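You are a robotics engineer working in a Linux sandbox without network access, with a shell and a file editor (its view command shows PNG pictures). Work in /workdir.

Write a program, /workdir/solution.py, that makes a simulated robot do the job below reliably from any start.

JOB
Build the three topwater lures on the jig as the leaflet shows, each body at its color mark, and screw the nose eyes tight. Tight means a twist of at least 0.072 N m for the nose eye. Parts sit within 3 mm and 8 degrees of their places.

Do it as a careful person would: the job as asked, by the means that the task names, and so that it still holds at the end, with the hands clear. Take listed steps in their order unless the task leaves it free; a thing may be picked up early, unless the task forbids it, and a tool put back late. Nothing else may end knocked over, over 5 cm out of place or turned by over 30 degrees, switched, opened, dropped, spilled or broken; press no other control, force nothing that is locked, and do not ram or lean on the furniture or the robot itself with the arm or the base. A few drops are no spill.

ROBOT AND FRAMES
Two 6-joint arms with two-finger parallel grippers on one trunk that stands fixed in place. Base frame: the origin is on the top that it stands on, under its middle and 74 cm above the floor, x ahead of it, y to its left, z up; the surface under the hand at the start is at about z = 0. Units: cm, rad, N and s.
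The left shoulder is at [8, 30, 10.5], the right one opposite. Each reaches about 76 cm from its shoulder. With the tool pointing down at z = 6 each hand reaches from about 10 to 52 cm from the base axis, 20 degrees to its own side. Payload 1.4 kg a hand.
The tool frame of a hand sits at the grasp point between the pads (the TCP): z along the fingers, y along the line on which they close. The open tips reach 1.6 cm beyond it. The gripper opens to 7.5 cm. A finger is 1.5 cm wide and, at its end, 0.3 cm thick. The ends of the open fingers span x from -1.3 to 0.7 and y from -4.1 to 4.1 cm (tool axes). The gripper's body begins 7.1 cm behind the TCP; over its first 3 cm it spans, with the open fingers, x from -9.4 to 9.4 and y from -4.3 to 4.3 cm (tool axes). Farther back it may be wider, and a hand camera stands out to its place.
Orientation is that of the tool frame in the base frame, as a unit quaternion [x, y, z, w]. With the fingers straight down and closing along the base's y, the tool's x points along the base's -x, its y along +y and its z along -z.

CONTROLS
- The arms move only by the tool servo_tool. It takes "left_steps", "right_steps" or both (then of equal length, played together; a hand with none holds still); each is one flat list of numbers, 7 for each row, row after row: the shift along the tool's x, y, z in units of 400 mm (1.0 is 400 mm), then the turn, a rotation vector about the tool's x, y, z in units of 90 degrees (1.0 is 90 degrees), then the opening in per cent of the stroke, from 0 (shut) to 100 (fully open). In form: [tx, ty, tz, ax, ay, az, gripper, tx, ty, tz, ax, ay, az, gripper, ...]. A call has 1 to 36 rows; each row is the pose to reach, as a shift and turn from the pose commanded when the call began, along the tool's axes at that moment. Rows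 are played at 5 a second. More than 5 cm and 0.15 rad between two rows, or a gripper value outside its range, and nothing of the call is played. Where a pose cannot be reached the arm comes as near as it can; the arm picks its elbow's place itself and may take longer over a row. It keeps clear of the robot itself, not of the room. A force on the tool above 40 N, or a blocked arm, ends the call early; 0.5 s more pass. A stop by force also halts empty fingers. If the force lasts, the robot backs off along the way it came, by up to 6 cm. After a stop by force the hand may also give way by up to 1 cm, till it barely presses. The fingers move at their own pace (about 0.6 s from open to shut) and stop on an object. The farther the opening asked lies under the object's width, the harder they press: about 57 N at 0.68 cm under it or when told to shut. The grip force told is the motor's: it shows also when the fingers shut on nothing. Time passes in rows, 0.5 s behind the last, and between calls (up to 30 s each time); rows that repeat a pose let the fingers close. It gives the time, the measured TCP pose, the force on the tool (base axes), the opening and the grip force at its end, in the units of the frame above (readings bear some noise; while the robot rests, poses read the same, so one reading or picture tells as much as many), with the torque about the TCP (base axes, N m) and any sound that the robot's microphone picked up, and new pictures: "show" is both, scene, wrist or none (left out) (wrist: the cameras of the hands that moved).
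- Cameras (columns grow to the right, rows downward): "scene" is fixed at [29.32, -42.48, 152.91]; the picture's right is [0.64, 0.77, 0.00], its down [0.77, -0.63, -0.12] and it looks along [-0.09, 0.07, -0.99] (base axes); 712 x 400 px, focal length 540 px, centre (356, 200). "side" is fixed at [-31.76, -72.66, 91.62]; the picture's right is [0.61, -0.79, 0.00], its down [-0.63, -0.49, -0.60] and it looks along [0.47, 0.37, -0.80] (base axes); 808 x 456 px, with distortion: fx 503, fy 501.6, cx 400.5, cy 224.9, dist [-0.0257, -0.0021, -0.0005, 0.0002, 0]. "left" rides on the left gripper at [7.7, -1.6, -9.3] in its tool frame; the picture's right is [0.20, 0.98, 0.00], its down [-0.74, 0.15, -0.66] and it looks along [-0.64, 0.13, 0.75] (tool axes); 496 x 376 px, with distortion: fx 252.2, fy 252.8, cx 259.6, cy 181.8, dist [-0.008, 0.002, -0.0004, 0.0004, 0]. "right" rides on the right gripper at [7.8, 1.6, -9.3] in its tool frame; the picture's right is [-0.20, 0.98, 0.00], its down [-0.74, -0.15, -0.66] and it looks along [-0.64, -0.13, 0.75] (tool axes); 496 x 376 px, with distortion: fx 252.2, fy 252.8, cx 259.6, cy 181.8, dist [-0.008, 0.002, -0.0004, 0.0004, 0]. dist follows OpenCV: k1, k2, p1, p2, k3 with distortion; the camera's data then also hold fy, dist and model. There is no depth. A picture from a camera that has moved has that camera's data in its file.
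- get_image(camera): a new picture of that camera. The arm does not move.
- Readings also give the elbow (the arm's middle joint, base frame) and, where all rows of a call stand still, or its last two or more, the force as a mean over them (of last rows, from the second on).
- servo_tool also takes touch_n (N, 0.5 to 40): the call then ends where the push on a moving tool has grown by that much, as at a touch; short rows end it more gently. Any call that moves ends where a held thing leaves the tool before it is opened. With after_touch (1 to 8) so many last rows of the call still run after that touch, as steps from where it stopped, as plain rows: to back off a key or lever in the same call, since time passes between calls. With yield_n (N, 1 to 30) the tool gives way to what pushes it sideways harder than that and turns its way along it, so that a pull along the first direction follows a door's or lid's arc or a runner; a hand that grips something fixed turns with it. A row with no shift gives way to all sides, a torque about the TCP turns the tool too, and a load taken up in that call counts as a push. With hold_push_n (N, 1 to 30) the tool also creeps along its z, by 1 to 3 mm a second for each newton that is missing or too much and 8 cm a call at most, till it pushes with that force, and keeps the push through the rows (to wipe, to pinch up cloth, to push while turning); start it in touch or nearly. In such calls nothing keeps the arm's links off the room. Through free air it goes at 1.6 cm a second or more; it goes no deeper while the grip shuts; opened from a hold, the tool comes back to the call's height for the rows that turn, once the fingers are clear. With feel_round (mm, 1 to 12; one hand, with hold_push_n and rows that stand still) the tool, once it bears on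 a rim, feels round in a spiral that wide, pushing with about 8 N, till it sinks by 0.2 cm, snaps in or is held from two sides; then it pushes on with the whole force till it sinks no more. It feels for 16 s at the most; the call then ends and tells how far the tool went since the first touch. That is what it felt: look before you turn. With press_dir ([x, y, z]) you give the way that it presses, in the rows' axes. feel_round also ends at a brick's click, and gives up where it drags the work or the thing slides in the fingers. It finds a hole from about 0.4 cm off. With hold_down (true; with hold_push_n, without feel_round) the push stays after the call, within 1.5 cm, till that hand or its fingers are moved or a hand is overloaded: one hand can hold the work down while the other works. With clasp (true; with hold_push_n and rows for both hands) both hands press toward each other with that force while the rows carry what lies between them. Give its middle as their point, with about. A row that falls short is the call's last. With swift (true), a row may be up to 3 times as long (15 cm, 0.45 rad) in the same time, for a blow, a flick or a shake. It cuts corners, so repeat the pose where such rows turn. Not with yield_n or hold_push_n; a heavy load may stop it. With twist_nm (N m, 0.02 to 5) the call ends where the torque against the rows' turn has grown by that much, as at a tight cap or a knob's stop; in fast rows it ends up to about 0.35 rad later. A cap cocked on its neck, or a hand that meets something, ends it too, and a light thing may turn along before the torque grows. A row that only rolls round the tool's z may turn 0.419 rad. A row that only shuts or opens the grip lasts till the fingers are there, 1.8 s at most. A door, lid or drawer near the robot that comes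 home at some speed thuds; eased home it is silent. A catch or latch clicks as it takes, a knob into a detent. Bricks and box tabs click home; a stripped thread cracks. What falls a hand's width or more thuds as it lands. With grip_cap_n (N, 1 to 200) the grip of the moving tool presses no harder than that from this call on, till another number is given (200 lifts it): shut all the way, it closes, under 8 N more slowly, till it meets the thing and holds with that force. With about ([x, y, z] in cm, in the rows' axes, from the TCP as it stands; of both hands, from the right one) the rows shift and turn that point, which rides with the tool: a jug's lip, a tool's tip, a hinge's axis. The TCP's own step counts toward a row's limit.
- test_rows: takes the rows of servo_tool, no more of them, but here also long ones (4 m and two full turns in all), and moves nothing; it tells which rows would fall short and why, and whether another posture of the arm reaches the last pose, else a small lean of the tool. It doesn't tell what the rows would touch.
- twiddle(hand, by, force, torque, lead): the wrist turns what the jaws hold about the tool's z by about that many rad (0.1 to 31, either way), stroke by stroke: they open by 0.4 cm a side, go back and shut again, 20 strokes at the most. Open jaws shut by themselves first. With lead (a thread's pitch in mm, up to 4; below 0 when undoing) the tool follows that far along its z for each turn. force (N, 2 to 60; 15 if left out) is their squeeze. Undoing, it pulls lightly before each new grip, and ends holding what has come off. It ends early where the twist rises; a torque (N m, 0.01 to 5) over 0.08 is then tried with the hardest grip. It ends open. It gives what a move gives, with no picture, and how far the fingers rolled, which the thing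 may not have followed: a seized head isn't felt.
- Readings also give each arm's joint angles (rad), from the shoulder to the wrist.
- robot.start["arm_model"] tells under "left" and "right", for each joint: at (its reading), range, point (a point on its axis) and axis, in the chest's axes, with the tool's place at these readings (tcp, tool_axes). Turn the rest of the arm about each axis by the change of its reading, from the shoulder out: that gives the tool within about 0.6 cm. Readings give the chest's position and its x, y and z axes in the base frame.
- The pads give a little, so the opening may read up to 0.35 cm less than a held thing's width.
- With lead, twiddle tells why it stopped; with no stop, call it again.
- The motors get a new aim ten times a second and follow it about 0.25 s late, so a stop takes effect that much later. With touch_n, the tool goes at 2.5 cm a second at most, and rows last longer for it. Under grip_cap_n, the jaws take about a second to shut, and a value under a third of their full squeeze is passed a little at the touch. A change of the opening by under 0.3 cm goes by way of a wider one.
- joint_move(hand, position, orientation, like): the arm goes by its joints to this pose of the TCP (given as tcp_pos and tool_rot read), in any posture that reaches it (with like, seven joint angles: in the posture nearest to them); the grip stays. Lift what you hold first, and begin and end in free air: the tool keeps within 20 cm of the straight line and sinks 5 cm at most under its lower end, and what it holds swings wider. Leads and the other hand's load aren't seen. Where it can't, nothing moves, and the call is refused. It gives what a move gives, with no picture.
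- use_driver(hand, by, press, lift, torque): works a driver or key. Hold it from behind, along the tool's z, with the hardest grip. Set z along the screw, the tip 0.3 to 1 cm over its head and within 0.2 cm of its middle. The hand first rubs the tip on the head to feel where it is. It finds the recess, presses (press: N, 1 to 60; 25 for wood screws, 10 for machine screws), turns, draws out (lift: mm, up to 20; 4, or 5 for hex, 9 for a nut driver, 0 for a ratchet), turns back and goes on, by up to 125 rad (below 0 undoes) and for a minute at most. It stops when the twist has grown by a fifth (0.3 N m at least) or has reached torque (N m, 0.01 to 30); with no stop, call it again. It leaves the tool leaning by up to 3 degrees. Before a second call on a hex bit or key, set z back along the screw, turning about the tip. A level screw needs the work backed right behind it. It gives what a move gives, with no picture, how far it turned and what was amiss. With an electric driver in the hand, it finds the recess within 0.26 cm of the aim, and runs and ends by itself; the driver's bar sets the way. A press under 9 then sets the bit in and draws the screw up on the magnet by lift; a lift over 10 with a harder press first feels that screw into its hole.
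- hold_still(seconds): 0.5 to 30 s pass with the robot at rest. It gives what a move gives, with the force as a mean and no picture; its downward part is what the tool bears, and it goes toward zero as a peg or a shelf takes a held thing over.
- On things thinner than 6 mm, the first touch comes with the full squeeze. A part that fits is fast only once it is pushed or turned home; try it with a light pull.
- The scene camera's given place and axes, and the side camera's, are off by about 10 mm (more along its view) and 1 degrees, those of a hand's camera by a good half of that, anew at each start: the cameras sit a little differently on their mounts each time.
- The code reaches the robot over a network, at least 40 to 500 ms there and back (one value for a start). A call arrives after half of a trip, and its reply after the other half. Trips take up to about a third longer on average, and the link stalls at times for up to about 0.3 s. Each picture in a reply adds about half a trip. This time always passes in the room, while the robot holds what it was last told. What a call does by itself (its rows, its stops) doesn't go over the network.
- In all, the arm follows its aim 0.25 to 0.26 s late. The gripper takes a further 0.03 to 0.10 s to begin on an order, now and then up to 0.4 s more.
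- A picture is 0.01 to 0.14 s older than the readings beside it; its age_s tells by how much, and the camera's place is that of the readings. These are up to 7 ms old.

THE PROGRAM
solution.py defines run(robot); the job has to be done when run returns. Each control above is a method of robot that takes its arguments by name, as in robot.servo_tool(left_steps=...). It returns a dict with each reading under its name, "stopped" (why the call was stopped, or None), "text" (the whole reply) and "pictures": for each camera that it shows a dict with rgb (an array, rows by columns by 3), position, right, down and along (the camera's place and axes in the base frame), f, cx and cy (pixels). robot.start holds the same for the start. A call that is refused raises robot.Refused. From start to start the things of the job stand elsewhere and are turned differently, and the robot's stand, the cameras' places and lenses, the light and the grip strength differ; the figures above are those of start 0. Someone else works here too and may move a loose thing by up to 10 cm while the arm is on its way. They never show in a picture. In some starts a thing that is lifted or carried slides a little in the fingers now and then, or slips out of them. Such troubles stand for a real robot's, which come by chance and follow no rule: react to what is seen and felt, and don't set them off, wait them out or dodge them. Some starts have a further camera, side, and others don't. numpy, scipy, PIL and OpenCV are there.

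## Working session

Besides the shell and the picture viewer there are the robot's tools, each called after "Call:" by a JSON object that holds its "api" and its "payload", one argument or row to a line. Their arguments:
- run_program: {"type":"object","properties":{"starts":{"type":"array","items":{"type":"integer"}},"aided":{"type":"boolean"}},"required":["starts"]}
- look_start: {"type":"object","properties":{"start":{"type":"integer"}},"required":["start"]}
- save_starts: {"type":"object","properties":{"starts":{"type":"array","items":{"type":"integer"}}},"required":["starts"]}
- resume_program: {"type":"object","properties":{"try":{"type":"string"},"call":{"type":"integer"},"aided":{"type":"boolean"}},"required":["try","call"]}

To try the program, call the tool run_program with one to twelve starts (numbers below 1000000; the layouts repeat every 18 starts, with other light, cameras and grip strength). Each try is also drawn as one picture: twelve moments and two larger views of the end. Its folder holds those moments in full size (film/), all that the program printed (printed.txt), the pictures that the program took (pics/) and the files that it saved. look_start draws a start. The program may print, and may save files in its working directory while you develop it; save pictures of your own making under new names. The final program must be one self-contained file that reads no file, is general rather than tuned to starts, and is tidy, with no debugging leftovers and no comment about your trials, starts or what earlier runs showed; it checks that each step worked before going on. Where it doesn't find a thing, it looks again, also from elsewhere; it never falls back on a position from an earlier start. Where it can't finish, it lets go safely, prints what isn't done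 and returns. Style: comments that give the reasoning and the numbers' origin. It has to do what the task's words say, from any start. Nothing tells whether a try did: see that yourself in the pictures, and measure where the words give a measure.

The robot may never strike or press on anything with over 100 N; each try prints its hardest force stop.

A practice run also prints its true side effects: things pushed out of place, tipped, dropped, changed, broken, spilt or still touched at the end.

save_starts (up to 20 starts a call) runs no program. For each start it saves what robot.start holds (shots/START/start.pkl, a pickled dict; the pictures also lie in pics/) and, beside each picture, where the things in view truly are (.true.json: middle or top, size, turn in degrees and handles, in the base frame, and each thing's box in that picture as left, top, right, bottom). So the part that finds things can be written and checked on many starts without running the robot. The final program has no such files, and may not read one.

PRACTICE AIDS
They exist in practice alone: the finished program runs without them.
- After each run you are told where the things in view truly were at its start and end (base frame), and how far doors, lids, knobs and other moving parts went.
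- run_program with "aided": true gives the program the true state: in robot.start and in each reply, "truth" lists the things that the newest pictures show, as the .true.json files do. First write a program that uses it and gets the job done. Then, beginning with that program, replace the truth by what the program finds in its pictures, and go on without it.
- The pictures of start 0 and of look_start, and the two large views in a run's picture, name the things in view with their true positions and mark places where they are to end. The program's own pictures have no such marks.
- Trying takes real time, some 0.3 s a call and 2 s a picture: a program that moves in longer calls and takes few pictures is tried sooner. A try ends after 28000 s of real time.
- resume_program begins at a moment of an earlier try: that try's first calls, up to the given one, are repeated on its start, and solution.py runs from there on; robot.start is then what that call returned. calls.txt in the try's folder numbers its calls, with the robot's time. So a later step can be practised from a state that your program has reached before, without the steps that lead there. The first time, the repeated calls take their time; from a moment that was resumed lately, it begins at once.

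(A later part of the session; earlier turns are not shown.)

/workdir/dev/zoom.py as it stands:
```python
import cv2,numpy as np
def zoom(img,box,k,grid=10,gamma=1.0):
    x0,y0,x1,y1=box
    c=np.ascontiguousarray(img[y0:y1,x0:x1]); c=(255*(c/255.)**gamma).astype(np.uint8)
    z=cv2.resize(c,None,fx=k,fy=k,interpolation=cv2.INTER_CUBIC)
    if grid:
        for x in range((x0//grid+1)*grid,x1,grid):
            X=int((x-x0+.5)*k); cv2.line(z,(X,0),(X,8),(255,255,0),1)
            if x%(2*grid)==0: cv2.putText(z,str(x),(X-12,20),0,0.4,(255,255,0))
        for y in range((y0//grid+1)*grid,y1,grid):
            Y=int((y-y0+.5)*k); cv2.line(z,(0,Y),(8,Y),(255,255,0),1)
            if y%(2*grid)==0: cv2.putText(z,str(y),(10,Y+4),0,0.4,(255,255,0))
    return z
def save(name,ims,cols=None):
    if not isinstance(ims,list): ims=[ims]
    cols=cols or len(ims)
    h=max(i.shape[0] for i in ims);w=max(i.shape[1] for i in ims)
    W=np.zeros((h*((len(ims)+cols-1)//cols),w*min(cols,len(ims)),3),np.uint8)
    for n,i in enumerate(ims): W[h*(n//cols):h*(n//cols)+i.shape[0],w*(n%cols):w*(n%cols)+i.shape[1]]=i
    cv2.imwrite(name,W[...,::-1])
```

```bash
cd /workdir; ls; ls dev runs; wc -l dev/*.py
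```

```text
dev
pics
runs
shots
solution.py
start0
dev:
A.txt
B.txt
base0.py
base1.py
bundle.py
err_A.pkl
err_B.pkl
err_jig.pkl
fing.pkl
fing.py
kin.py
mont.py
t1.py
t2.py
t3.py
vis0.py
zoom.py

runs:
002_start1
003_start0
004_start0
005_start1
006_start0
006_start13
006_start16
006_start3
   20 dev/base0.py
   59 dev/base1.py
  152 dev/bundle.py
   62 dev/fing.py
   37 dev/kin.py
   17 dev/mont.py
   19 dev/t1.py
   19 dev/t2.py
   22 dev/t3.py
   64 dev/vis0.py
   20 dev/zoom.py
  491 total
```

```bash
cd /workdir/dev; cat kin.py base1.py vis0.py
```

```text
import numpy as np
from scipy.spatial.transform import Rotation as Rot
def rotm(v):
    a=np.linalg.norm(v)
    if a<1e-12: return np.eye(3)
    k=np.asarray(v)/a; K=np.array([[0,-k[2],k[1]],[k[2],0,-k[0]],[-k[1],k[0],0]])
    return np.eye(3)+np.sin(a)*K+(1-np.cos(a))*K@K
def rotv(R): return Rot.from_matrix(R).as_rotvec()
class Kin:
    def __init__(s,start,h='right'):
        m=start['arm_model'][h]; s.idx=[0,1,3,4,5,6]
        c=np.array(start['chest position']);
        s.at=np.array(m['at'])[s.idx]; s.rng=np.array(m['range'])[s.idx]
        s.pt=np.array(m['point'])[s.idx]+c; s.ax=np.array(m['axis'])[s.idx]; s.ax/=np.linalg.norm(s.ax,axis=1)[:,None]
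        s.tcp=np.array(m['tcp'])+c; s.R=Rot.from_matrix(np.array(m['tool_axes']).T).as_matrix()
    def fk(s,q,jac=False):
        R=np.eye(3);t=np.zeros(3);P=[];A=[]
        for i in range(6):
            P.append(R@s.pt[i]+t);A.append(R@s.ax[i])
            Ri=rotm(s.ax[i]*(q[i]-s.at[i])); t=R@(s.pt[i]-Ri@s.pt[i])+t; R=R@Ri
        p=R@s.tcp+t
        if jac:
            P=np.array(P);A=np.array(A)
            return p,R@s.R,np.vstack([np.cross(A,p-P).T,A.T])
        return p,R@s.R
    def ik(s,p,R,q0=None):
        q=np.array(s.at if q0 is None else q0,float)
        if q0 is None: q[0]=np.arctan2(p[1]-s.pt[0][1],p[0]-s.pt[0][0])*s.ax[0][2]
        for it in range(60):
            pp,RR,J=s.fk(q,True); e=np.r_[p-pp,rotv(R@RR.T)*20]; J=J.copy();J[3:]*=20
            if np.abs(e).max()<1e-4: return q
            d=np.linalg.solve(J.T@J+0.01*np.eye(6),J.T@e); q+=d*min(1,0.3/np.abs(d).max())
        return None
    def margin(s,q): return -9 if q is None else np.minimum(q-s.rng[:,0],s.rng[:,1]-q).min()
def down(yaw=0, pitch=0):
    R0=np.array([[-1,0,0],[0,1,0],[0,0,-1.]])
    return Rot.from_euler('z',yaw,degrees=True).as_matrix()@Rot.from_euler('y',-pitch,degrees=True).as_matrix()@R0
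import numpy as np
from scipy.spatial.transform import Rotation as Rot
def rotm(v):
    a=np.linalg.norm(v)
    if a<1e-12: return np.eye(3)
    k=np.asarray(v)/a; K=np.array([[0,-k[2],k[1]],[k[2],0,-k[0]],[-k[1],k[0],0]])
    return np.eye(3)+np.sin(a)*K+(1-np.cos(a))*K@K
def rotv(R): return Rot.from_matrix(R).as_rotvec()
class Kin:
    def __init__(s,start,h='right'):
        m=start['arm_model'][h]; s.idx=[0,1,3,4,5,6]
        c=np.array(start['chest position']);
        s.at=np.array(m['at'])[s.idx]; s.rng=np.array(m['range'])[s.idx]
        s.pt=np.array(m['point'])[s.idx]+c; s.ax=np.array(m['axis'])[s.idx]; s.ax/=np.linalg.norm(s.ax,axis=1)[:,None]
        s.tcp=np.array(m['tcp'])+c; s.R=Rot.from_matrix(np.array(m['tool_axes']).T).as_matrix()
    def fk(s,q,jac=False):
        R=np.eye(3);t=np.zeros(3);P=[];A=[]
        for i in range(6):
            P.append(R@s.pt[i]+t);A.append(R@s.ax[i])
            Ri=rotm(s.ax[i]*(q[i]-s.at[i])); t=R@(s.pt[i]-Ri@s.pt[i])+t; R=R@Ri
        p=R@s.tcp+t
        if jac:
            P=np.array(P);A=np.array(A)
            return p,R@s.R,np.vstack([np.cross(A,p-P).T,A.T])
        return p,R@s.R
    def ik(s,p,R,q0=None):
        q=np.array(s.at if q0 is None else q0,float)
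        if q0 is None: q[0]=np.arctan2(p[1]-s.pt[0][1],p[0]-s.pt[0][0])*s.ax[0][2]
        for it in range(60):
            pp,RR,J=s.fk(q,True); e=np.r_[p-pp,rotv(R@RR.T)*20]; J=J.copy();J[3:]*=20
            if np.abs(e).max()<1e-4: return q
            d=np.linalg.solve(J.T@J+0.01*np.eye(6),J.T@e); q+=d*min(1,0.3/np.abs(d).max())
        return None
    def margin(s,q): return -9 if q is None else np.minimum(q-s.rng[:,0],s.rng[:,1]-q).min()
def down(yaw=0, pitch=0):
    R0=np.array([[-1,0,0],[0,1,0],[0,0,-1.]])
    return Rot.from_euler('z',yaw,degrees=True).as_matrix()@Rot.from_euler('y',-pitch,degrees=True).as_matrix()@R0
import pickle,cv2
np.set_printoptions(precision=3,suppress=True,linewidth=170)
class Arm:
    def __init__(s,robot,h='right'):
        s.r=robot;s.h=h;s.last=robot.start;s.K=Kin(pickle.load(open('/workdir/shots/0/start.pkl','rb')),h) if 'arm_model' not in robot.start else Kin(robot.start,h)
        s.p=np.array(s.last[h+'_tcp_pos'],float);s.R=Rot.from_quat(s.last[h+'_tool_rot']).as_matrix();s.g=100;s.log=[]
    def rows(s,poses):
        rows=[]
        for p,R,g in poses: rows+=list(s.R.T@(np.array(p,float)-s.p)/40)+list(rotv(s.R.T@R)/(np.pi/2))+[g]
        return [float(x) for x in rows]
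    def go(s,p,R=None,g=None,show=None,step=3.0,hold=1,tag='',**kw):
        R=s.R if R is None else R; g=s.g if g is None else g; p=np.array(p,float)
        w=rotv(s.R.T@R)
        n=int(max(1,np.ceil(np.linalg.norm(p-s.p)/step),np.ceil(np.linalg.norm(w)/0.12)))
        poses=[(s.p+(p-s.p)*i/n,s.R@rotm(w*i/n),g) for i in list(range(1,n+1))+[n]*hold]
        a={s.h+'_steps':s.rows(poses),'show':show or 'none'}
        s.last=s.r.servo_tool(**a,**kw); s.p=p;s.R=R;s.g=g
        s.log.append(dict(cp=p,cR=R,g=g,tag=tag,r=s.last))
        extra=[l for l in s.last['text'].split('\n') if not l.startswith(('left_','right_','chest','time','right joints allow'))]
        print(tag,'cmd',p,'got',s.last[s.h+'_tcp_pos'],'F',s.last[s.h+'_force'],'w',s.last[s.h+'_width'],s.last['stopped'],extra)
        return s.last
    def save(s): pickle.dump(s.log,open('log.pkl','wb'))
import numpy as np, cv2, pickle
from scipy.ndimage import gaussian_filter1d
from kin import *
np.set_printoptions(precision=3,suppress=True,linewidth=170)
def pose(R=np.eye(3),p=(0,0,0)):
    T=np.eye(4);T[:3,:3]=R;T[:3,3]=p;return T
inv=np.linalg.inv
def ap(T,P): return np.asarray(P,float)@T[:3,:3].T+T[:3,3]
def dT(d): return pose(rotm(d[3:6]),d[:3])
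def orth(R): return Rot.from_matrix(R).as_matrix()
CAM=pose(orth(np.array([[-0.2026,0.9793,-0.001],[-0.739,-0.153,-0.656],[-0.6427,-0.1324,0.7546]]).T),[7.75,1.6,-9.34])
class Shot:
    def __init__(s,pic):
        s.rgb=pic['rgb'];s.img=s.rgb.astype(np.float32)
        s.f=np.array([pic['f'],pic.get('fy',pic['f'])]);s.c=np.array([pic['cx'],pic['cy']]);s.k=np.array(pic.get('dist',np.zeros(5)))
        s.T=pose(orth(np.array([pic['right'],pic['down'],pic['along']]).T),pic['position'])
    def proj(s,P):
        z=np.maximum(P[...,2],0.5);x=P[...,0]/z;y=P[...,1]/z;r=np.minimum(x*x+y*y,4);k=s.k
        g=1+k[0]*r+k[1]*r*r
        return np.stack([x*g+2*k[2]*x*y+k[3]*(r+2*x*x),y*g+k[2]*(r+2*y*y)+2*k[3]*x*y],-1)*s.f+s.c
    def ray(s,uv):
        uv=np.asarray(uv,float);P=np.concatenate([(uv-s.c)/s.f,np.ones(uv.shape[:-1]+(1,))],-1)
        for i in range(3): P[...,:2]+=(uv-s.proj(P))/s.f
        return P
    def inside(s,uv,m=3): return (uv[:,0]>m)&(uv[:,1]>m)&(uv[:,0]<s.img.shape[1]-1-m)&(uv[:,1]<s.img.shape[0]-1-m)
    def scan(s,uv,n,w,reach):
        t=np.arange(-reach-3,reach+3.01,0.5);tan=n[:,::-1]*[1,-1]
        pr=0
        for o in (-1,0,1):
            q=(uv[:,None]+o*tan[:,None]+t[None,:,None]*n[:,None]).astype(np.float32)
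            pr=pr+cv2.remap(s.img,q[...,0],q[...,1],cv2.INTER_LINEAR,borderMode=cv2.BORDER_REPLICATE)/3
        g=-gaussian_filter1d(pr,1.4,axis=1,order=1)[:,5:-5]*2;t=t[5:-5]
        sc=np.einsum('ntc,nc->nt',g,w)
        free=~w.any(1); sc[free]=np.linalg.norm(g[free],axis=2)
        pk=(sc[:,1:-1]>sc[:,:-2])&(sc[:,1:-1]>=sc[:,2:])
        i=np.argmax(np.where(pk,sc[:,1:-1]*np.exp(-0.5*(t[1:-1]/reach)**2),-1),1)+1;k=np.arange(len(uv))
        a,b,c=sc[k,i-1],sc[k,i],sc[k,i+1]
        return t[i]+0.25*(a-c)/np.minimum(a-2*b+c,-1e-6),np.where(pk[k,i-1],b,0)
def normals(sh,Pc,Dc):
    uv=sh.proj(Pc);d=sh.proj(Pc+1e-3*Dc)-uv;d/=np.linalg.norm(d,axis=1,keepdims=True)+1e-12
    return uv,np.stack([-d[:,1],d[:,0]],1)   # outward for outlines that run counter-clockwise as seen
def line(a,b,n,m=0.08):
    a=np.array(a,float);b=np.array(b,float);t=np.linspace(m,1-m,n)[:,None]
    return a+t*(b-a),np.tile(b-a,(n,1))
def overlay(sh,uv,ok=None,k=3,box=None,uv2=None):
    x0,y0,x1,y1=box or (0,0,sh.rgb.shape[1],sh.rgb.shape[0])
    z=cv2.resize(np.ascontiguousarray(sh.rgb[y0:y1,x0:x1]),None,fx=k,fy=k,interpolation=cv2.INTER_CUBIC)
    for i,p in enumerate(uv):
        if np.abs(p).max()<2000: cv2.circle(z,tuple(((p-[x0,y0]+.5)*k*16-8).astype(int)),16,(0,255,255) if ok is None or ok[i] else (255,0,255),-1,cv2.LINE_AA,4)
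    return z
def load(run):
    L=pickle.load(open(f'/workdir/runs/{run}/log.pkl','rb'));out=[]
    for l in L:
        if 'r' in l and 'right' in l['r']['pictures']:
            sh=Shot(l['r']['pictures']['right']);sh.w=l['r']['right_width'];sh.tag=l['tag'];sh.r=l['r'];sh.run=run;out.append(sh)
    return out,L[-1]
def normals(sh,Pc,Dc,Oc):
    uv=sh.proj(Pc);d=sh.proj(Pc+1e-3*Dc)-uv;d/=np.linalg.norm(d,axis=1,keepdims=True)+1e-12
    n=np.stack([-d[:,1],d[:,0]],1)
    return uv,n*np.sign(((sh.proj(Pc+1e-3*Oc)-uv)*n).sum(1))[:,None]
def line(a,b,n,o,m=(0.08,0.92)):
    a=np.array(a,float);b=np.array(b,float);t=np.linspace(*m,n)[:,None]
    return np.stack([a+t*(b-a),np.tile(b-a,(n,1)),np.tile(o,(n,1))],1)
DARK=-np.ones(3)/3**.5
```

```bash
cd /workdir/dev; cat fing.py bundle.py t3.py
```

```text
import sys;sys.path.insert(0,'dev')
from vis0 import *
from zoom import save
from scipy.optimize import least_squares
from scipy.sparse import lil_matrix
G0=np.array([[.4,0,1.6],[.42,.26,1.62],[-.7,0,1.6],[.47,.8,-1.3],[.4,2.5,-5.2],[-4.3,0,-4.3],[.6,0,-5.7]])
def edges(G,w,camy):
    A,A2,B,C,D,E,N=G;out=[]
    for s in(-1,1):
        e=[line(A2,C,10,[0,1,0],(.12,.88)),line(C,D,16,[0,1,0],(.08,.8))]
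        if w>0.8:
            e.append(line(A,A2,3,[0,0,1],(.35,.65)))
            if s<0 or w/2>camy+0.3: e+=[line(A,B,3,[0,-1,0],(.3,.7)),line(B,E,22,[0,-1,0],(.05,.85))]
            elif w/2<camy-0.3: e.append(line(A,N,20,[0,-1,0],(.05,.8)))
        e=np.concatenate(e);e[:,0,1]+=w/2;e[:,:,1]*=s;out.append(e)
    return np.concatenate(out)
def camT(d): return pose(rotm(d[3:])@CAM[:3,:3],CAM[:3,3]+d[:3])
def tocam(T,e):
    Ti=inv(T);return ap(Ti,e[:,0]),e[:,1]@Ti[:3,:3].T,e[:,2]@Ti[:3,:3].T
def coarse(sh,G):
    g=cv2.GaussianBlur(sh.img.mean(2),(0,0),2);gx=cv2.Sobel(g,-1,1,0)/8;gy=cv2.Sobel(g,-1,0,1)/8
    e=edges(G,sh.w,1.6);P,D,O=tocam(CAM,e);uv,n=normals(sh,P,D,O)
    r=np.arange(-1.2,1.21,.1);d=np.stack(np.meshgrid(r,r,r[::2]),-1).reshape(-1,3)
    q=sh.proj(P[None]-d[:,None]).round().astype(int);x=q[...,0].clip(0,495);y=q[...,1].clip(0,375)
    sc=np.clip(gx[y,x]*n[:,0]+gy[y,x]*n[:,1],0,6).sum(1)
    return np.r_[CAM[:3,:3]@d[sc.argmax()],0,0,0]
if __name__=='__main__':
    groups=[]
    for s in range(38):
        if s in(0,3,13,16): groups.append([x for x in load(f'006_start{s}')[0]][1:22:1]);continue
        d=pickle.load(open(f'shots/{s}/start.pkl','rb'));sh=Shot(d['pictures']['right']);sh.w=d['right_width'];groups.append([sh])
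    for g in groups:
        for sh in g: sh.w=min([0,1.125,1.5,2.7,3,3.75,4.5,5.25,7.5],key=lambda x:abs(x-sh.w)) if 0 else sh.w
    G=G0.copy();M=np.array([coarse(g[0],G) for g in groups])
    for reach in[6,4,3,2,2]:
        obs=[]
        for gi,g in enumerate(groups):
            for sh in g:
                cy=camT(M[gi])[1,3];P,D,O=tocam(camT(M[gi]),edges(G,sh.w,cy));uv,n=normals(sh,P,D,O)
                t,b=sh.scan(uv,n,np.tile(DARK,(len(uv),1)),reach);ok=(b>6)&sh.inside(uv)
                obs.append((gi,sh,cy,uv+t[:,None]*n,n,ok))
        def res(x):
            G=x[:21].reshape(7,3);M=x[21:].reshape(-1,6);r=[]
            for gi,sh,cy,tg,n,ok in obs:
                r.append((((sh.proj(ap(inv(camT(M[gi])),edges(G,sh.w,cy)[:,0]))-tg)*n).sum(1))[ok])
            return np.concatenate(r+[(M/[.35,.35,.35,.006,.006,.006]*0.3).ravel(),((G-G0)/1.0).ravel()*.3,G[[0,2],1]*30,[(G[0,2]-1.6)*3]])
        x=np.r_[G.ravel(),M.ravel()];r0=res(x);sp=lil_matrix((len(r0),len(x)));sp[:,:21]=1;k=0
        for gi,sh,cy,tg,n,ok in obs: sp[k:k+ok.sum(),21+6*gi:27+6*gi]=1;k+=ok.sum()
        for j in range(M.size): sp[k+j,21+j]=1
        from scipy.optimize._numdiff import approx_derivative,group_columns
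        gr=group_columns(sp)
        for it in range(4):
            r=res(x);J=approx_derivative(res,x,method='2-point',abs_step=1e-5,sparsity=(sp,gr)).toarray()
            w=np.ones(len(r));w[:k]=1/(1+(r[:k]/(0.15*reach))**2)
            x=x-np.linalg.solve(J.T@(J*w[:,None]),J.T@(w*r))
        G=x[:21].reshape(7,3);M=x[21:].reshape(-1,6);print(reach,np.median(np.abs(r[:k])),(np.abs(r[:k])>1).mean())
    print(G);print(M.mean(0),M.std(0));print(M[[0,3,13,16]])
    pickle.dump((G,M),open('dev/fing.pkl','wb'))
    ims=[]
    for gi,j in[(13,0),(13,4),(3,5),(7,0)]:
        sh=groups[gi][j];P,D,O=tocam(camT(M[gi]),edges(G,sh.w,camT(M[gi])[1,3]));ims.append(overlay(sh,sh.proj(P),k=2,box=(60,110,496,376)))
    save('pics/a.png',ims,2)
import sys;sys.path.insert(0,'dev')
from vis0 import *
from zoom import save
from scipy.spatial import ConvexHull
from fing import camT
G,MM=pickle.load(open('dev/fing.pkl','rb'))
def unit(v): v=np.array(v,float);return v/np.linalg.norm(v)
TINT=dict(wood=unit([1,0.2,-1.2]),orange=unit([1,-.8,-.7]),green=unit([-1,2,-1]),white=unit([-.3,0,1]),light=-DARK,dark=DARK,red=unit([1,-2,0]),yellow=unit([.5,.8,-2]),brass=unit([.5,0,-2]),any=np.zeros(3))
def finger_hulls(w):
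    tip=[[.6,0,1.6],[.6,.28,1.6],[-.7,0,1.5],[-.7,.28,1.5],[.6,.76,-1.2],[.6,.05,-1.2],[-3,.1,-1.2],[-3,.76,-1.2]]
    up=tip[4:]+[[.6,2.5,-5.3],[.75,.2,-5.9],[-5.4,.2,-3.8],[-5.4,2.5,-5.3],[.75,3.2,-7.1],[.75,.2,-7.1],[-7,.2,-7.1],[-7,3.2,-7.1]]
    out=[(np.array(v)+[0,w/2,0])*[1,s,1] for s in(-1,1) for v in(tip,up)]
    out.append([[x,y,z] for x in(-8,.7) for y in(-7,7) for z in(-12,-6.6)])
    return [ConvexHull(v).equations for v in out]
def blocked(eye,P,eq,m=0.15):
    a=eq[:,:3]@eye+eq[:,3]-m;b=(P-eye)@eq[:,:3].T
    with np.errstate(divide='ignore',invalid='ignore'): t=-a/b
    return np.where(b<0,t,0).max(1)<np.where(b>0,t,1).min(1).clip(None,1)
def contour(prof,eye,n):
    """samples (segment position, angle) of the outline of a convex turned shape"""
    pr=np.r_[[[0,prof[0][1]]],prof,[[0,prof[-1][1]]]];d=np.diff(pr,axis=0);nr,nz=d[:,1],-d[:,0]
    rho=np.hypot(*eye[:2]);al=np.arccos(np.clip((nr*pr[:-1,0]-nz*(eye[2]-pr[:-1,1]))/np.maximum(nr*rho,1e-9),-1,1))
    nodes=[]
    for i in range(1,len(al)):
        nodes+=[(i,al[i-1]),(i,al[i])]
    nodes=np.array(nodes);r=pr[nodes[:,0].astype(int)]
    L=np.hypot(np.linalg.norm(np.diff(r,axis=0),axis=1)*(np.abs(np.sin(nodes[1:,1]))>1e-6),np.diff(nodes[:,1])*r[1:,0])
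    cs=np.r_[0,np.cumsum(L)];s=(np.arange(n)+.5)/n*cs[-1];k=np.searchsorted(cs,s)-1;f=((s-cs[k])/L[k])[:,None]
    x=nodes[k]*(1-f)+nodes[k+1]*f;arc=k%2==0
    a0=np.arctan2(eye[1],eye[0])
    return np.r_[x[:,0],x[:,0]],np.r_[a0+x[:,1],a0-x[:,1]],np.r_[arc,arc]
def sor_pts(prof,u,a):
    pr=np.array(prof,float);k=np.arange(len(pr))+1;r=np.interp(u,k,pr[:,0]);z=np.interp(u,k,pr[:,1])
    return np.c_[r*np.cos(a),r*np.sin(a),z]
def sor_edges(prof,u,a,arc):
    P=sor_pts(prof,u,a);D=np.where(arc[:,None],sor_pts(prof,u,a+1e-3),sor_pts(prof,u+1e-3,a))-P;D/=np.linalg.norm(D,axis=1,keepdims=True)
    return np.stack([P,D,P-[0,0,(prof[0][1]+prof[-1][1])/2]],1)
def sor_hull(prof,at):
    a=np.arange(12)*np.pi/6;return ConvexHull(np.array([[r*np.cos(x),r*np.sin(x),z] for r,z in prof for x in a])+at).equations
def rect(cx,cy,hx,hy,z,nx,ny,m=(.15,.85)):
    return np.concatenate([line([cx-hx,cy+s*hy,z],[cx+hx,cy+s*hy,z],nx,[0,s,0],m) for s in(-1,1)]+[line([cx+s*hx,cy-hy,z],[cx+s*hx,cy+hy,z],ny,[s,0,0],m) for s in(-1,1)])
def box(cx,cy,hx,hy,h,eye,n):
    out=[];c=np.array([cx,cy,0]);H=np.array([hx,hy,0])
    for ax in(0,1):
        for s in(-1,1):
            o=np.eye(3)[ax]*s;t=np.eye(3)[1-ax];near=(eye-c)@o>H[ax]
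            m=c+o*H[ax]+[0,0,0 if near else h];out.append((line(m-t*H[1-ax],m+t*H[1-ax],n,o,(.03,.97)),'foot' if near else 'rim'))
            m=c+o*H[ax]+[0,0,h];out.append((line(m-t*H[1-ax],m+t*H[1-ax],n,o,(.03,.97)),'crease' if near else None))
    return out
TH=dict(jig=dict(pitch=8,mx=1.8,my=1.0,mc=-1.6,sx=.75,sy=.25,sc=1.0,hx=12.5,hy=3.2,h=2.2),
 A=dict(hx=9.5,hy=9.5,cx=0,cy=0,b0=.55,b1=.88,b2=1.13,b3=1.28,b4=1.35,o0=.55,o1=.88,o2=1.13,o3=1.28,o4=1.35,h0=1.35,h1=1.3,h2=1.1,h3=.85,h4=.5,c0=.75,c1=.75,cz1=.8,c2=.4,cz2=1.4),
 B=dict(hx=9.8,hy=9.8,cx=-3.6,cy=-3.5,pr=.45,e0=-5.52,e1=-.9,e2=3.7,r0=.45,r1=.63,r2=.7,n0=.65,nz=.8,n1=.35,nz1=1.3))
def solids(o,t):
    if o=='A':
        z5=lambda h:np.linspace(0,h,5)+1.9
        B=list(zip([t[f'b{i}'] for i in range(5)],z5(4.8)));O=list(zip([t[f'o{i}'] for i in range(5)],z5(3.8)));H=list(zip([t[f'h{i}'] for i in range(5)],z5(3)))
        C=[(t['c0'],1.9),(t['c1'],1.9+t['cz1']),(t['c2'],1.9+t['cz2'])]
        return [(B,(-6.5,0),'green'),(B,(0,0),'white'),(O,(6.5,0),'orange'),(H,(-6.5,-6.5),'dark'),(H,(0,-6.5),'yellow'),(H,(6.5,-6.5),'red')]+[(C,(x,6.5),'brass') for x in(-6.5,0,6.5)]
    if o=='B':
        be=[(t['r0'],2.7),(t['r1'],2.95),(t['r2'],3.25),(t['r1'],3.55),(t['r0'],3.8)];pe=[(t['pr'],1.9),(t['pr'],2.7)];hub=[(.55,2.7),(.55,3.7)]
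        ey=[(t['n0'],2.7),(t['n0'],2.7+t['nz']),(t['n1'],2.7+t['nz1'])]
        bs=[(x,-10.15) for x in(-10.1,-3.6,2.9)];ps=[(x,y) for x in(-3.4,3.4) for y in(-3.15,3.15)];es=[(-10.36,t[f'e{i}']) for i in range(3)]
        return [(be,p,'red') for p in bs]+[(pe,p,'dark') for p in bs+ps+es]+[(hub,p,None) for p in ps]+[(ey,p,'brass') for p in es]
    return []
def model(o,t,eye,fix=None):
    """list of (edges,tint,label,owner); fix keeps the sample structure"""
    out=[];st=[]
    if o=='jig':
        for i,c in enumerate(['light','orange','green']):
            x=(i-1)*t['pitch'];out.append((rect(x,t['mc'],t['mx'],t['my'],2.2,10,6),c,'mark',-1));out.append((rect(x,t['sc'],t['sx'],t['sy'],2.2,5,1,(.25,.75)) ,'dark','slot',-1))
            out[-1][0][-2:,0,1]=t['sc']
        for e,k in box(0,0,t['hx'],t['hy'],2.2,eye,20):
            if k=='rim': out.append((e,'dark',k,-1))
    else:
        for e,k in box(t['cx'],t['cy'],t['hx'],t['hy'],1.9,eye,24):
            if k in('rim','foot'): out.append((e,'wood',k,-1))
        for i,(pr,p,c) in enumerate(solids(o,t)):
            if c is None: continue
            s=fix[len(st)] if fix else contour(np.array(pr),eye-np.r_[p,0],18 if pr[-1][1]-pr[0][1]>2 else 8);st.append(s)
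            e=sor_edges(pr,*s);e[:,0,:2]+=p;out.append((e,c,c,i))
    return out,st
def flat(m): return np.concatenate([x[0] for x in m]),np.concatenate([np.tile(TINT[x[1]],(len(x[0]),1)) for x in m]),np.concatenate([[x[2]]*len(x[0]) for x in m]),np.concatenate([[x[3]]*len(x[0]) for x in m])
def visible(sh,T,o,t,E,own):
    eye=inv(T)[:3,3];Pc=ap(T,E[:,0]);ok=(Pc[:,2]>2)&sh.inside(sh.proj(Pc));Pt=ap(sh.mount,Pc)
    for eq in finger_hulls(sh.w): ok&=~blocked(sh.mount[:3,3],Pt,eq)
    for i,(pr,p,c) in enumerate(solids(o,t)): ok&=~(blocked(eye,E[:,0],sor_hull(pr,np.r_[p,0]),0.05)&(own!=i))
    return ok
def geo(sh,T,E): return normals(sh,ap(T,E[:,0]),E[:,1]@T[:3,:3].T,E[:,2]@T[:3,:3].T)
def coarse(sh,T,o,t,span=60):
    m,_=model(o,t,inv(T)[:3,3]);E,W,lab,own=flat(m);ok=(ap(T,E[:,0])[:,2]>3)&sh.inside(sh.proj(ap(T,E[:,0])),-40);E=E[ok];W=W[ok]
    g=cv2.GaussianBlur(sh.img,(0,0),2.5);gx=np.pad(cv2.Sobel(g,-1,1,0)/8,((1,1),(1,1),(0,0)));gy=np.pad(cv2.Sobel(g,-1,0,1)/8,((1,1),(1,1),(0,0)))
    best=(-1,None);r=np.radians(np.arange(-9,9.1,.75))
    for roll in np.radians([-6,-3,0,3,6]):
        T1=dT(np.r_[0,0,0,0,0,roll])@T;uv,n=geo(sh,T1,E);P=ap(T1,E[:,0])
        ws=np.array([[a,b,0] for a in r for b in r]);q=sh.proj(np.einsum('kij,nj->kni',Rot.from_rotvec(ws).as_matrix(),P)).round().astype(int)+1
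        x=q[...,0].clip(0,497);y=q[...,1].clip(0,377)
        sc=np.clip(-((gx[y,x]*W).sum(2)*n[:,0]+(gy[y,x]*W).sum(2)*n[:,1]),0,5).sum(1)
        if sc.max()>best[0]: best=(sc.max(),dT(np.r_[0,0,0,ws[sc.argmax()]])@T1)
    return best[1]
def observe(sh,T,o,t,reach):
    eye=inv(T)[:3,3];m,st=model(o,t,eye);E,W,lab,own=flat(m);ok=visible(sh,T,o,t,E,own);uv,n=geo(sh,T,E)
    d=np.zeros(len(E));b=d.copy();d[ok],b[ok]=sh.scan(uv[ok],n[ok],W[ok],reach)
    return dict(eye=eye,st=st,tg=uv+d[:,None]*n,n=n,ok=ok&(b>4),vis=ok,E=E,lab=lab,d=d,uv=uv)
def posefit(sh,T,o,t,reaches):
    for reach in reaches:
        ob=observe(sh,T,o,t,reach);k=ob['ok']
        for it in range(3):
            f=lambda d:((sh.proj(ap(dT(d)@T,ob['E'][k,0]))-ob['tg'][k])*ob['n'][k]).sum(1)
            r=f(np.zeros(6));J=np.array([(f(e*1e-5)-r)/1e-5 for e in np.eye(6)]).T;w=1/(1+(r/(.2*reach))**2)
            T=dT(-np.linalg.solve(J.T@(J*w[:,None])+np.diag([3,3,3,300,300,300]),J.T@(w*r)))@T
    return T
def rz(a): return rotm([0,0,np.radians(a)])
if __name__=='__main__':
    o=sys.argv[1];t=TH[o];shots=[]
    for s in(0,3,13,16):
        S,tr=load(f'006_start{s}');tr=tr['truth']
        th=json=__import__('json').load(open(f'shots/{s}/pics/000_scene.true.json'))['things']
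        c=np.mean([x['centre'] for x in th if x['name']=='propeller'],0)
        W={'jig':pose(rz(tr['jy']),tr['J']*[1,1,0]),'A':pose(rz(tr['ay']),tr['A']*[1,1,0]),'B':pose(rz(tr['by']),c*[1,1,0])}[o]
        for sh in S:
            if sh.tag==o:
                sh.mount=camT(MM[s]);sh.W=W;sh.s=s;T=inv(sh.T@inv(CAM)@sh.mount)@W;sh.T0=T
                sh.X=posefit(sh,coarse(sh,T,o,t),o,t,[14,10,8,6,6,4]);shots.append(sh)
    keys=[k for k in t if k not in('h',) and not(o=='jig' and k=='hx')]
    from scipy.optimize._numdiff import approx_derivative
    for reach in[8,6,4,3,3,2,2]:
        obs=[observe(sh,sh.X,o,t,reach) for sh in shots]
        for it in range(2):
            nk=len(keys)+2;H=np.eye(nk+6*len(shots))*1.;g=np.zeros(len(H));rs=[]
            for i,(sh,ob) in enumerate(zip(shots,obs)):
                k=ob['ok']
                def f(x):
                    tt=dict(t);tt.update({a:t[a]+v for a,v in zip(keys,x)})
                    P=flat(model(o,tt,ob['eye'],ob['st'])[0])[0][k,0] if x[:nk].any() else P0
                    uv=sh.proj(ap(dT(x[nk:])@sh.X,P))
                    return ((uv-ob['tg'][k])*ob['n'][k]).sum(1)
                P0=flat(model(o,t,ob['eye'],ob['st'])[0])[0][k,0]
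                r=f(np.zeros(nk+6));J=np.array([(f(e*1e-5)-r)/1e-5 for e in np.eye(nk+6)]).T;w=1/(1+(r/(.2*reach))**2)
                ix=np.r_[:nk,nk+6*i:nk+6*i+6];H[np.ix_(ix,ix)]+=J.T@(J*w[:,None]);g[ix]+=J.T@(w*r);rs.append(r);sh.res=r;sh.lab=ob['lab'][k]
            x=-np.linalg.solve(H,g);t.update({a:t[a]+v for a,v in zip(keys,x)})
            for i,sh in enumerate(shots): sh.X=dT(x[nk+6*i:nk+6*i+6])@sh.X
    print({k:round(float(v),3) for k,v in t.items()})
    lab=np.concatenate([sh.lab for sh in shots]);r=np.concatenate(rs)
    print({str(l):(round(np.median(r[lab==l]),2),round(np.median(np.abs(r[lab==l])),2)) for l in set(lab)})
    for sh in shots:
        read=sh.T@inv(CAM);true=sh.W@inv(sh.X)@inv(sh.mount);e=inv(read)@true
        print(sh.s,len(sh.res),round(np.median(np.abs(sh.res)),2),'tool-frame err',e[:3,3].round(2),np.degrees(rotv(e[:3,:3])).round(1),'world',(true[:3,3]-read[:3,3]).round(2))
    pickle.dump([(sh.s,sh.r['right_joint angles'],sh.r['right_force'],sh.T@inv(CAM),sh.W@inv(sh.X)@inv(sh.mount)) for sh in shots],open(f'dev/err_{o}.pkl','wb'))
    ims=[]
    for sh in [shots[int(i)] for i in sys.argv[2:]]:
        ob=observe(sh,sh.X,o,t,2);v=ob['vis'];ims.append(overlay(sh,ob['uv'][v],ob['ok'][v],k=2,box=(0,0,496,300)))
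    save('pics/a.png',ims,2)
import sys;sys.path.insert(0,'dev')
from vis0 import *
from scipy.optimize import least_squares
D=[(o,)+x for o in['jig','A','B'] for x in pickle.load(open(f'dev/err_{o}.pkl','rb'))]
for s in(0,3,13,16):
    K=Kin(pickle.load(open(f'shots/{s}/start.pkl','rb')));d=[x for x in D if x[1]==s][1:]
    def res(x,mode,pr=True):
        r=[]
        for o,_,q,F,read,true in d:
            q=np.array(q)[K.idx];p,R,J=K.fk(q,True);tq=J[2]/40
            dq=x[:6]+(x[12:18]*tq if mode>1 else 0)
            T=pose(*K.fk(q+dq)[::-1])@inv(pose(R,p))@read
            if mode>0: T=T@dT(x[6:12])
            if mode>2: T=dT(x[18:24])@T
            if o!='jig':
                k=24 if o=='A' else 27;c=true[:3,3];true=pose(rotm([0,0,x[k+2]])@true[:3,:3],c+[x[k],x[k+1],0])
            r.append(np.r_[(T[:3,3]-true[:3,3])/.05,rotv(T[:3,:3]@true[:3,:3].T)/.004])
        r=np.array(r)
        return np.r_[r.ravel(),x/np.r_[[.05]*6,[1]*3,[.03]*3,[.03]*6,[1]*3,[.03]*3,[.05,.05,.005]*2]] if pr else r
    for mode in(0,1,2,3):
        x=least_squares(res,np.zeros(30),args=(mode,),loss='soft_l1').x;r=res(x,mode,False)
        print(s,mode,'rms cm',(r[:,:3].std(0)*.05).round(2),'deg',np.degrees(r[:,3:].std(0)*.004).round(2),'dq',x[:6].round(3),'tool',x[6:12].round(2) if mode else '', x[12:18].round(3) if mode>1 else '',x[18:24].round(3) if mode>2 else '')
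```

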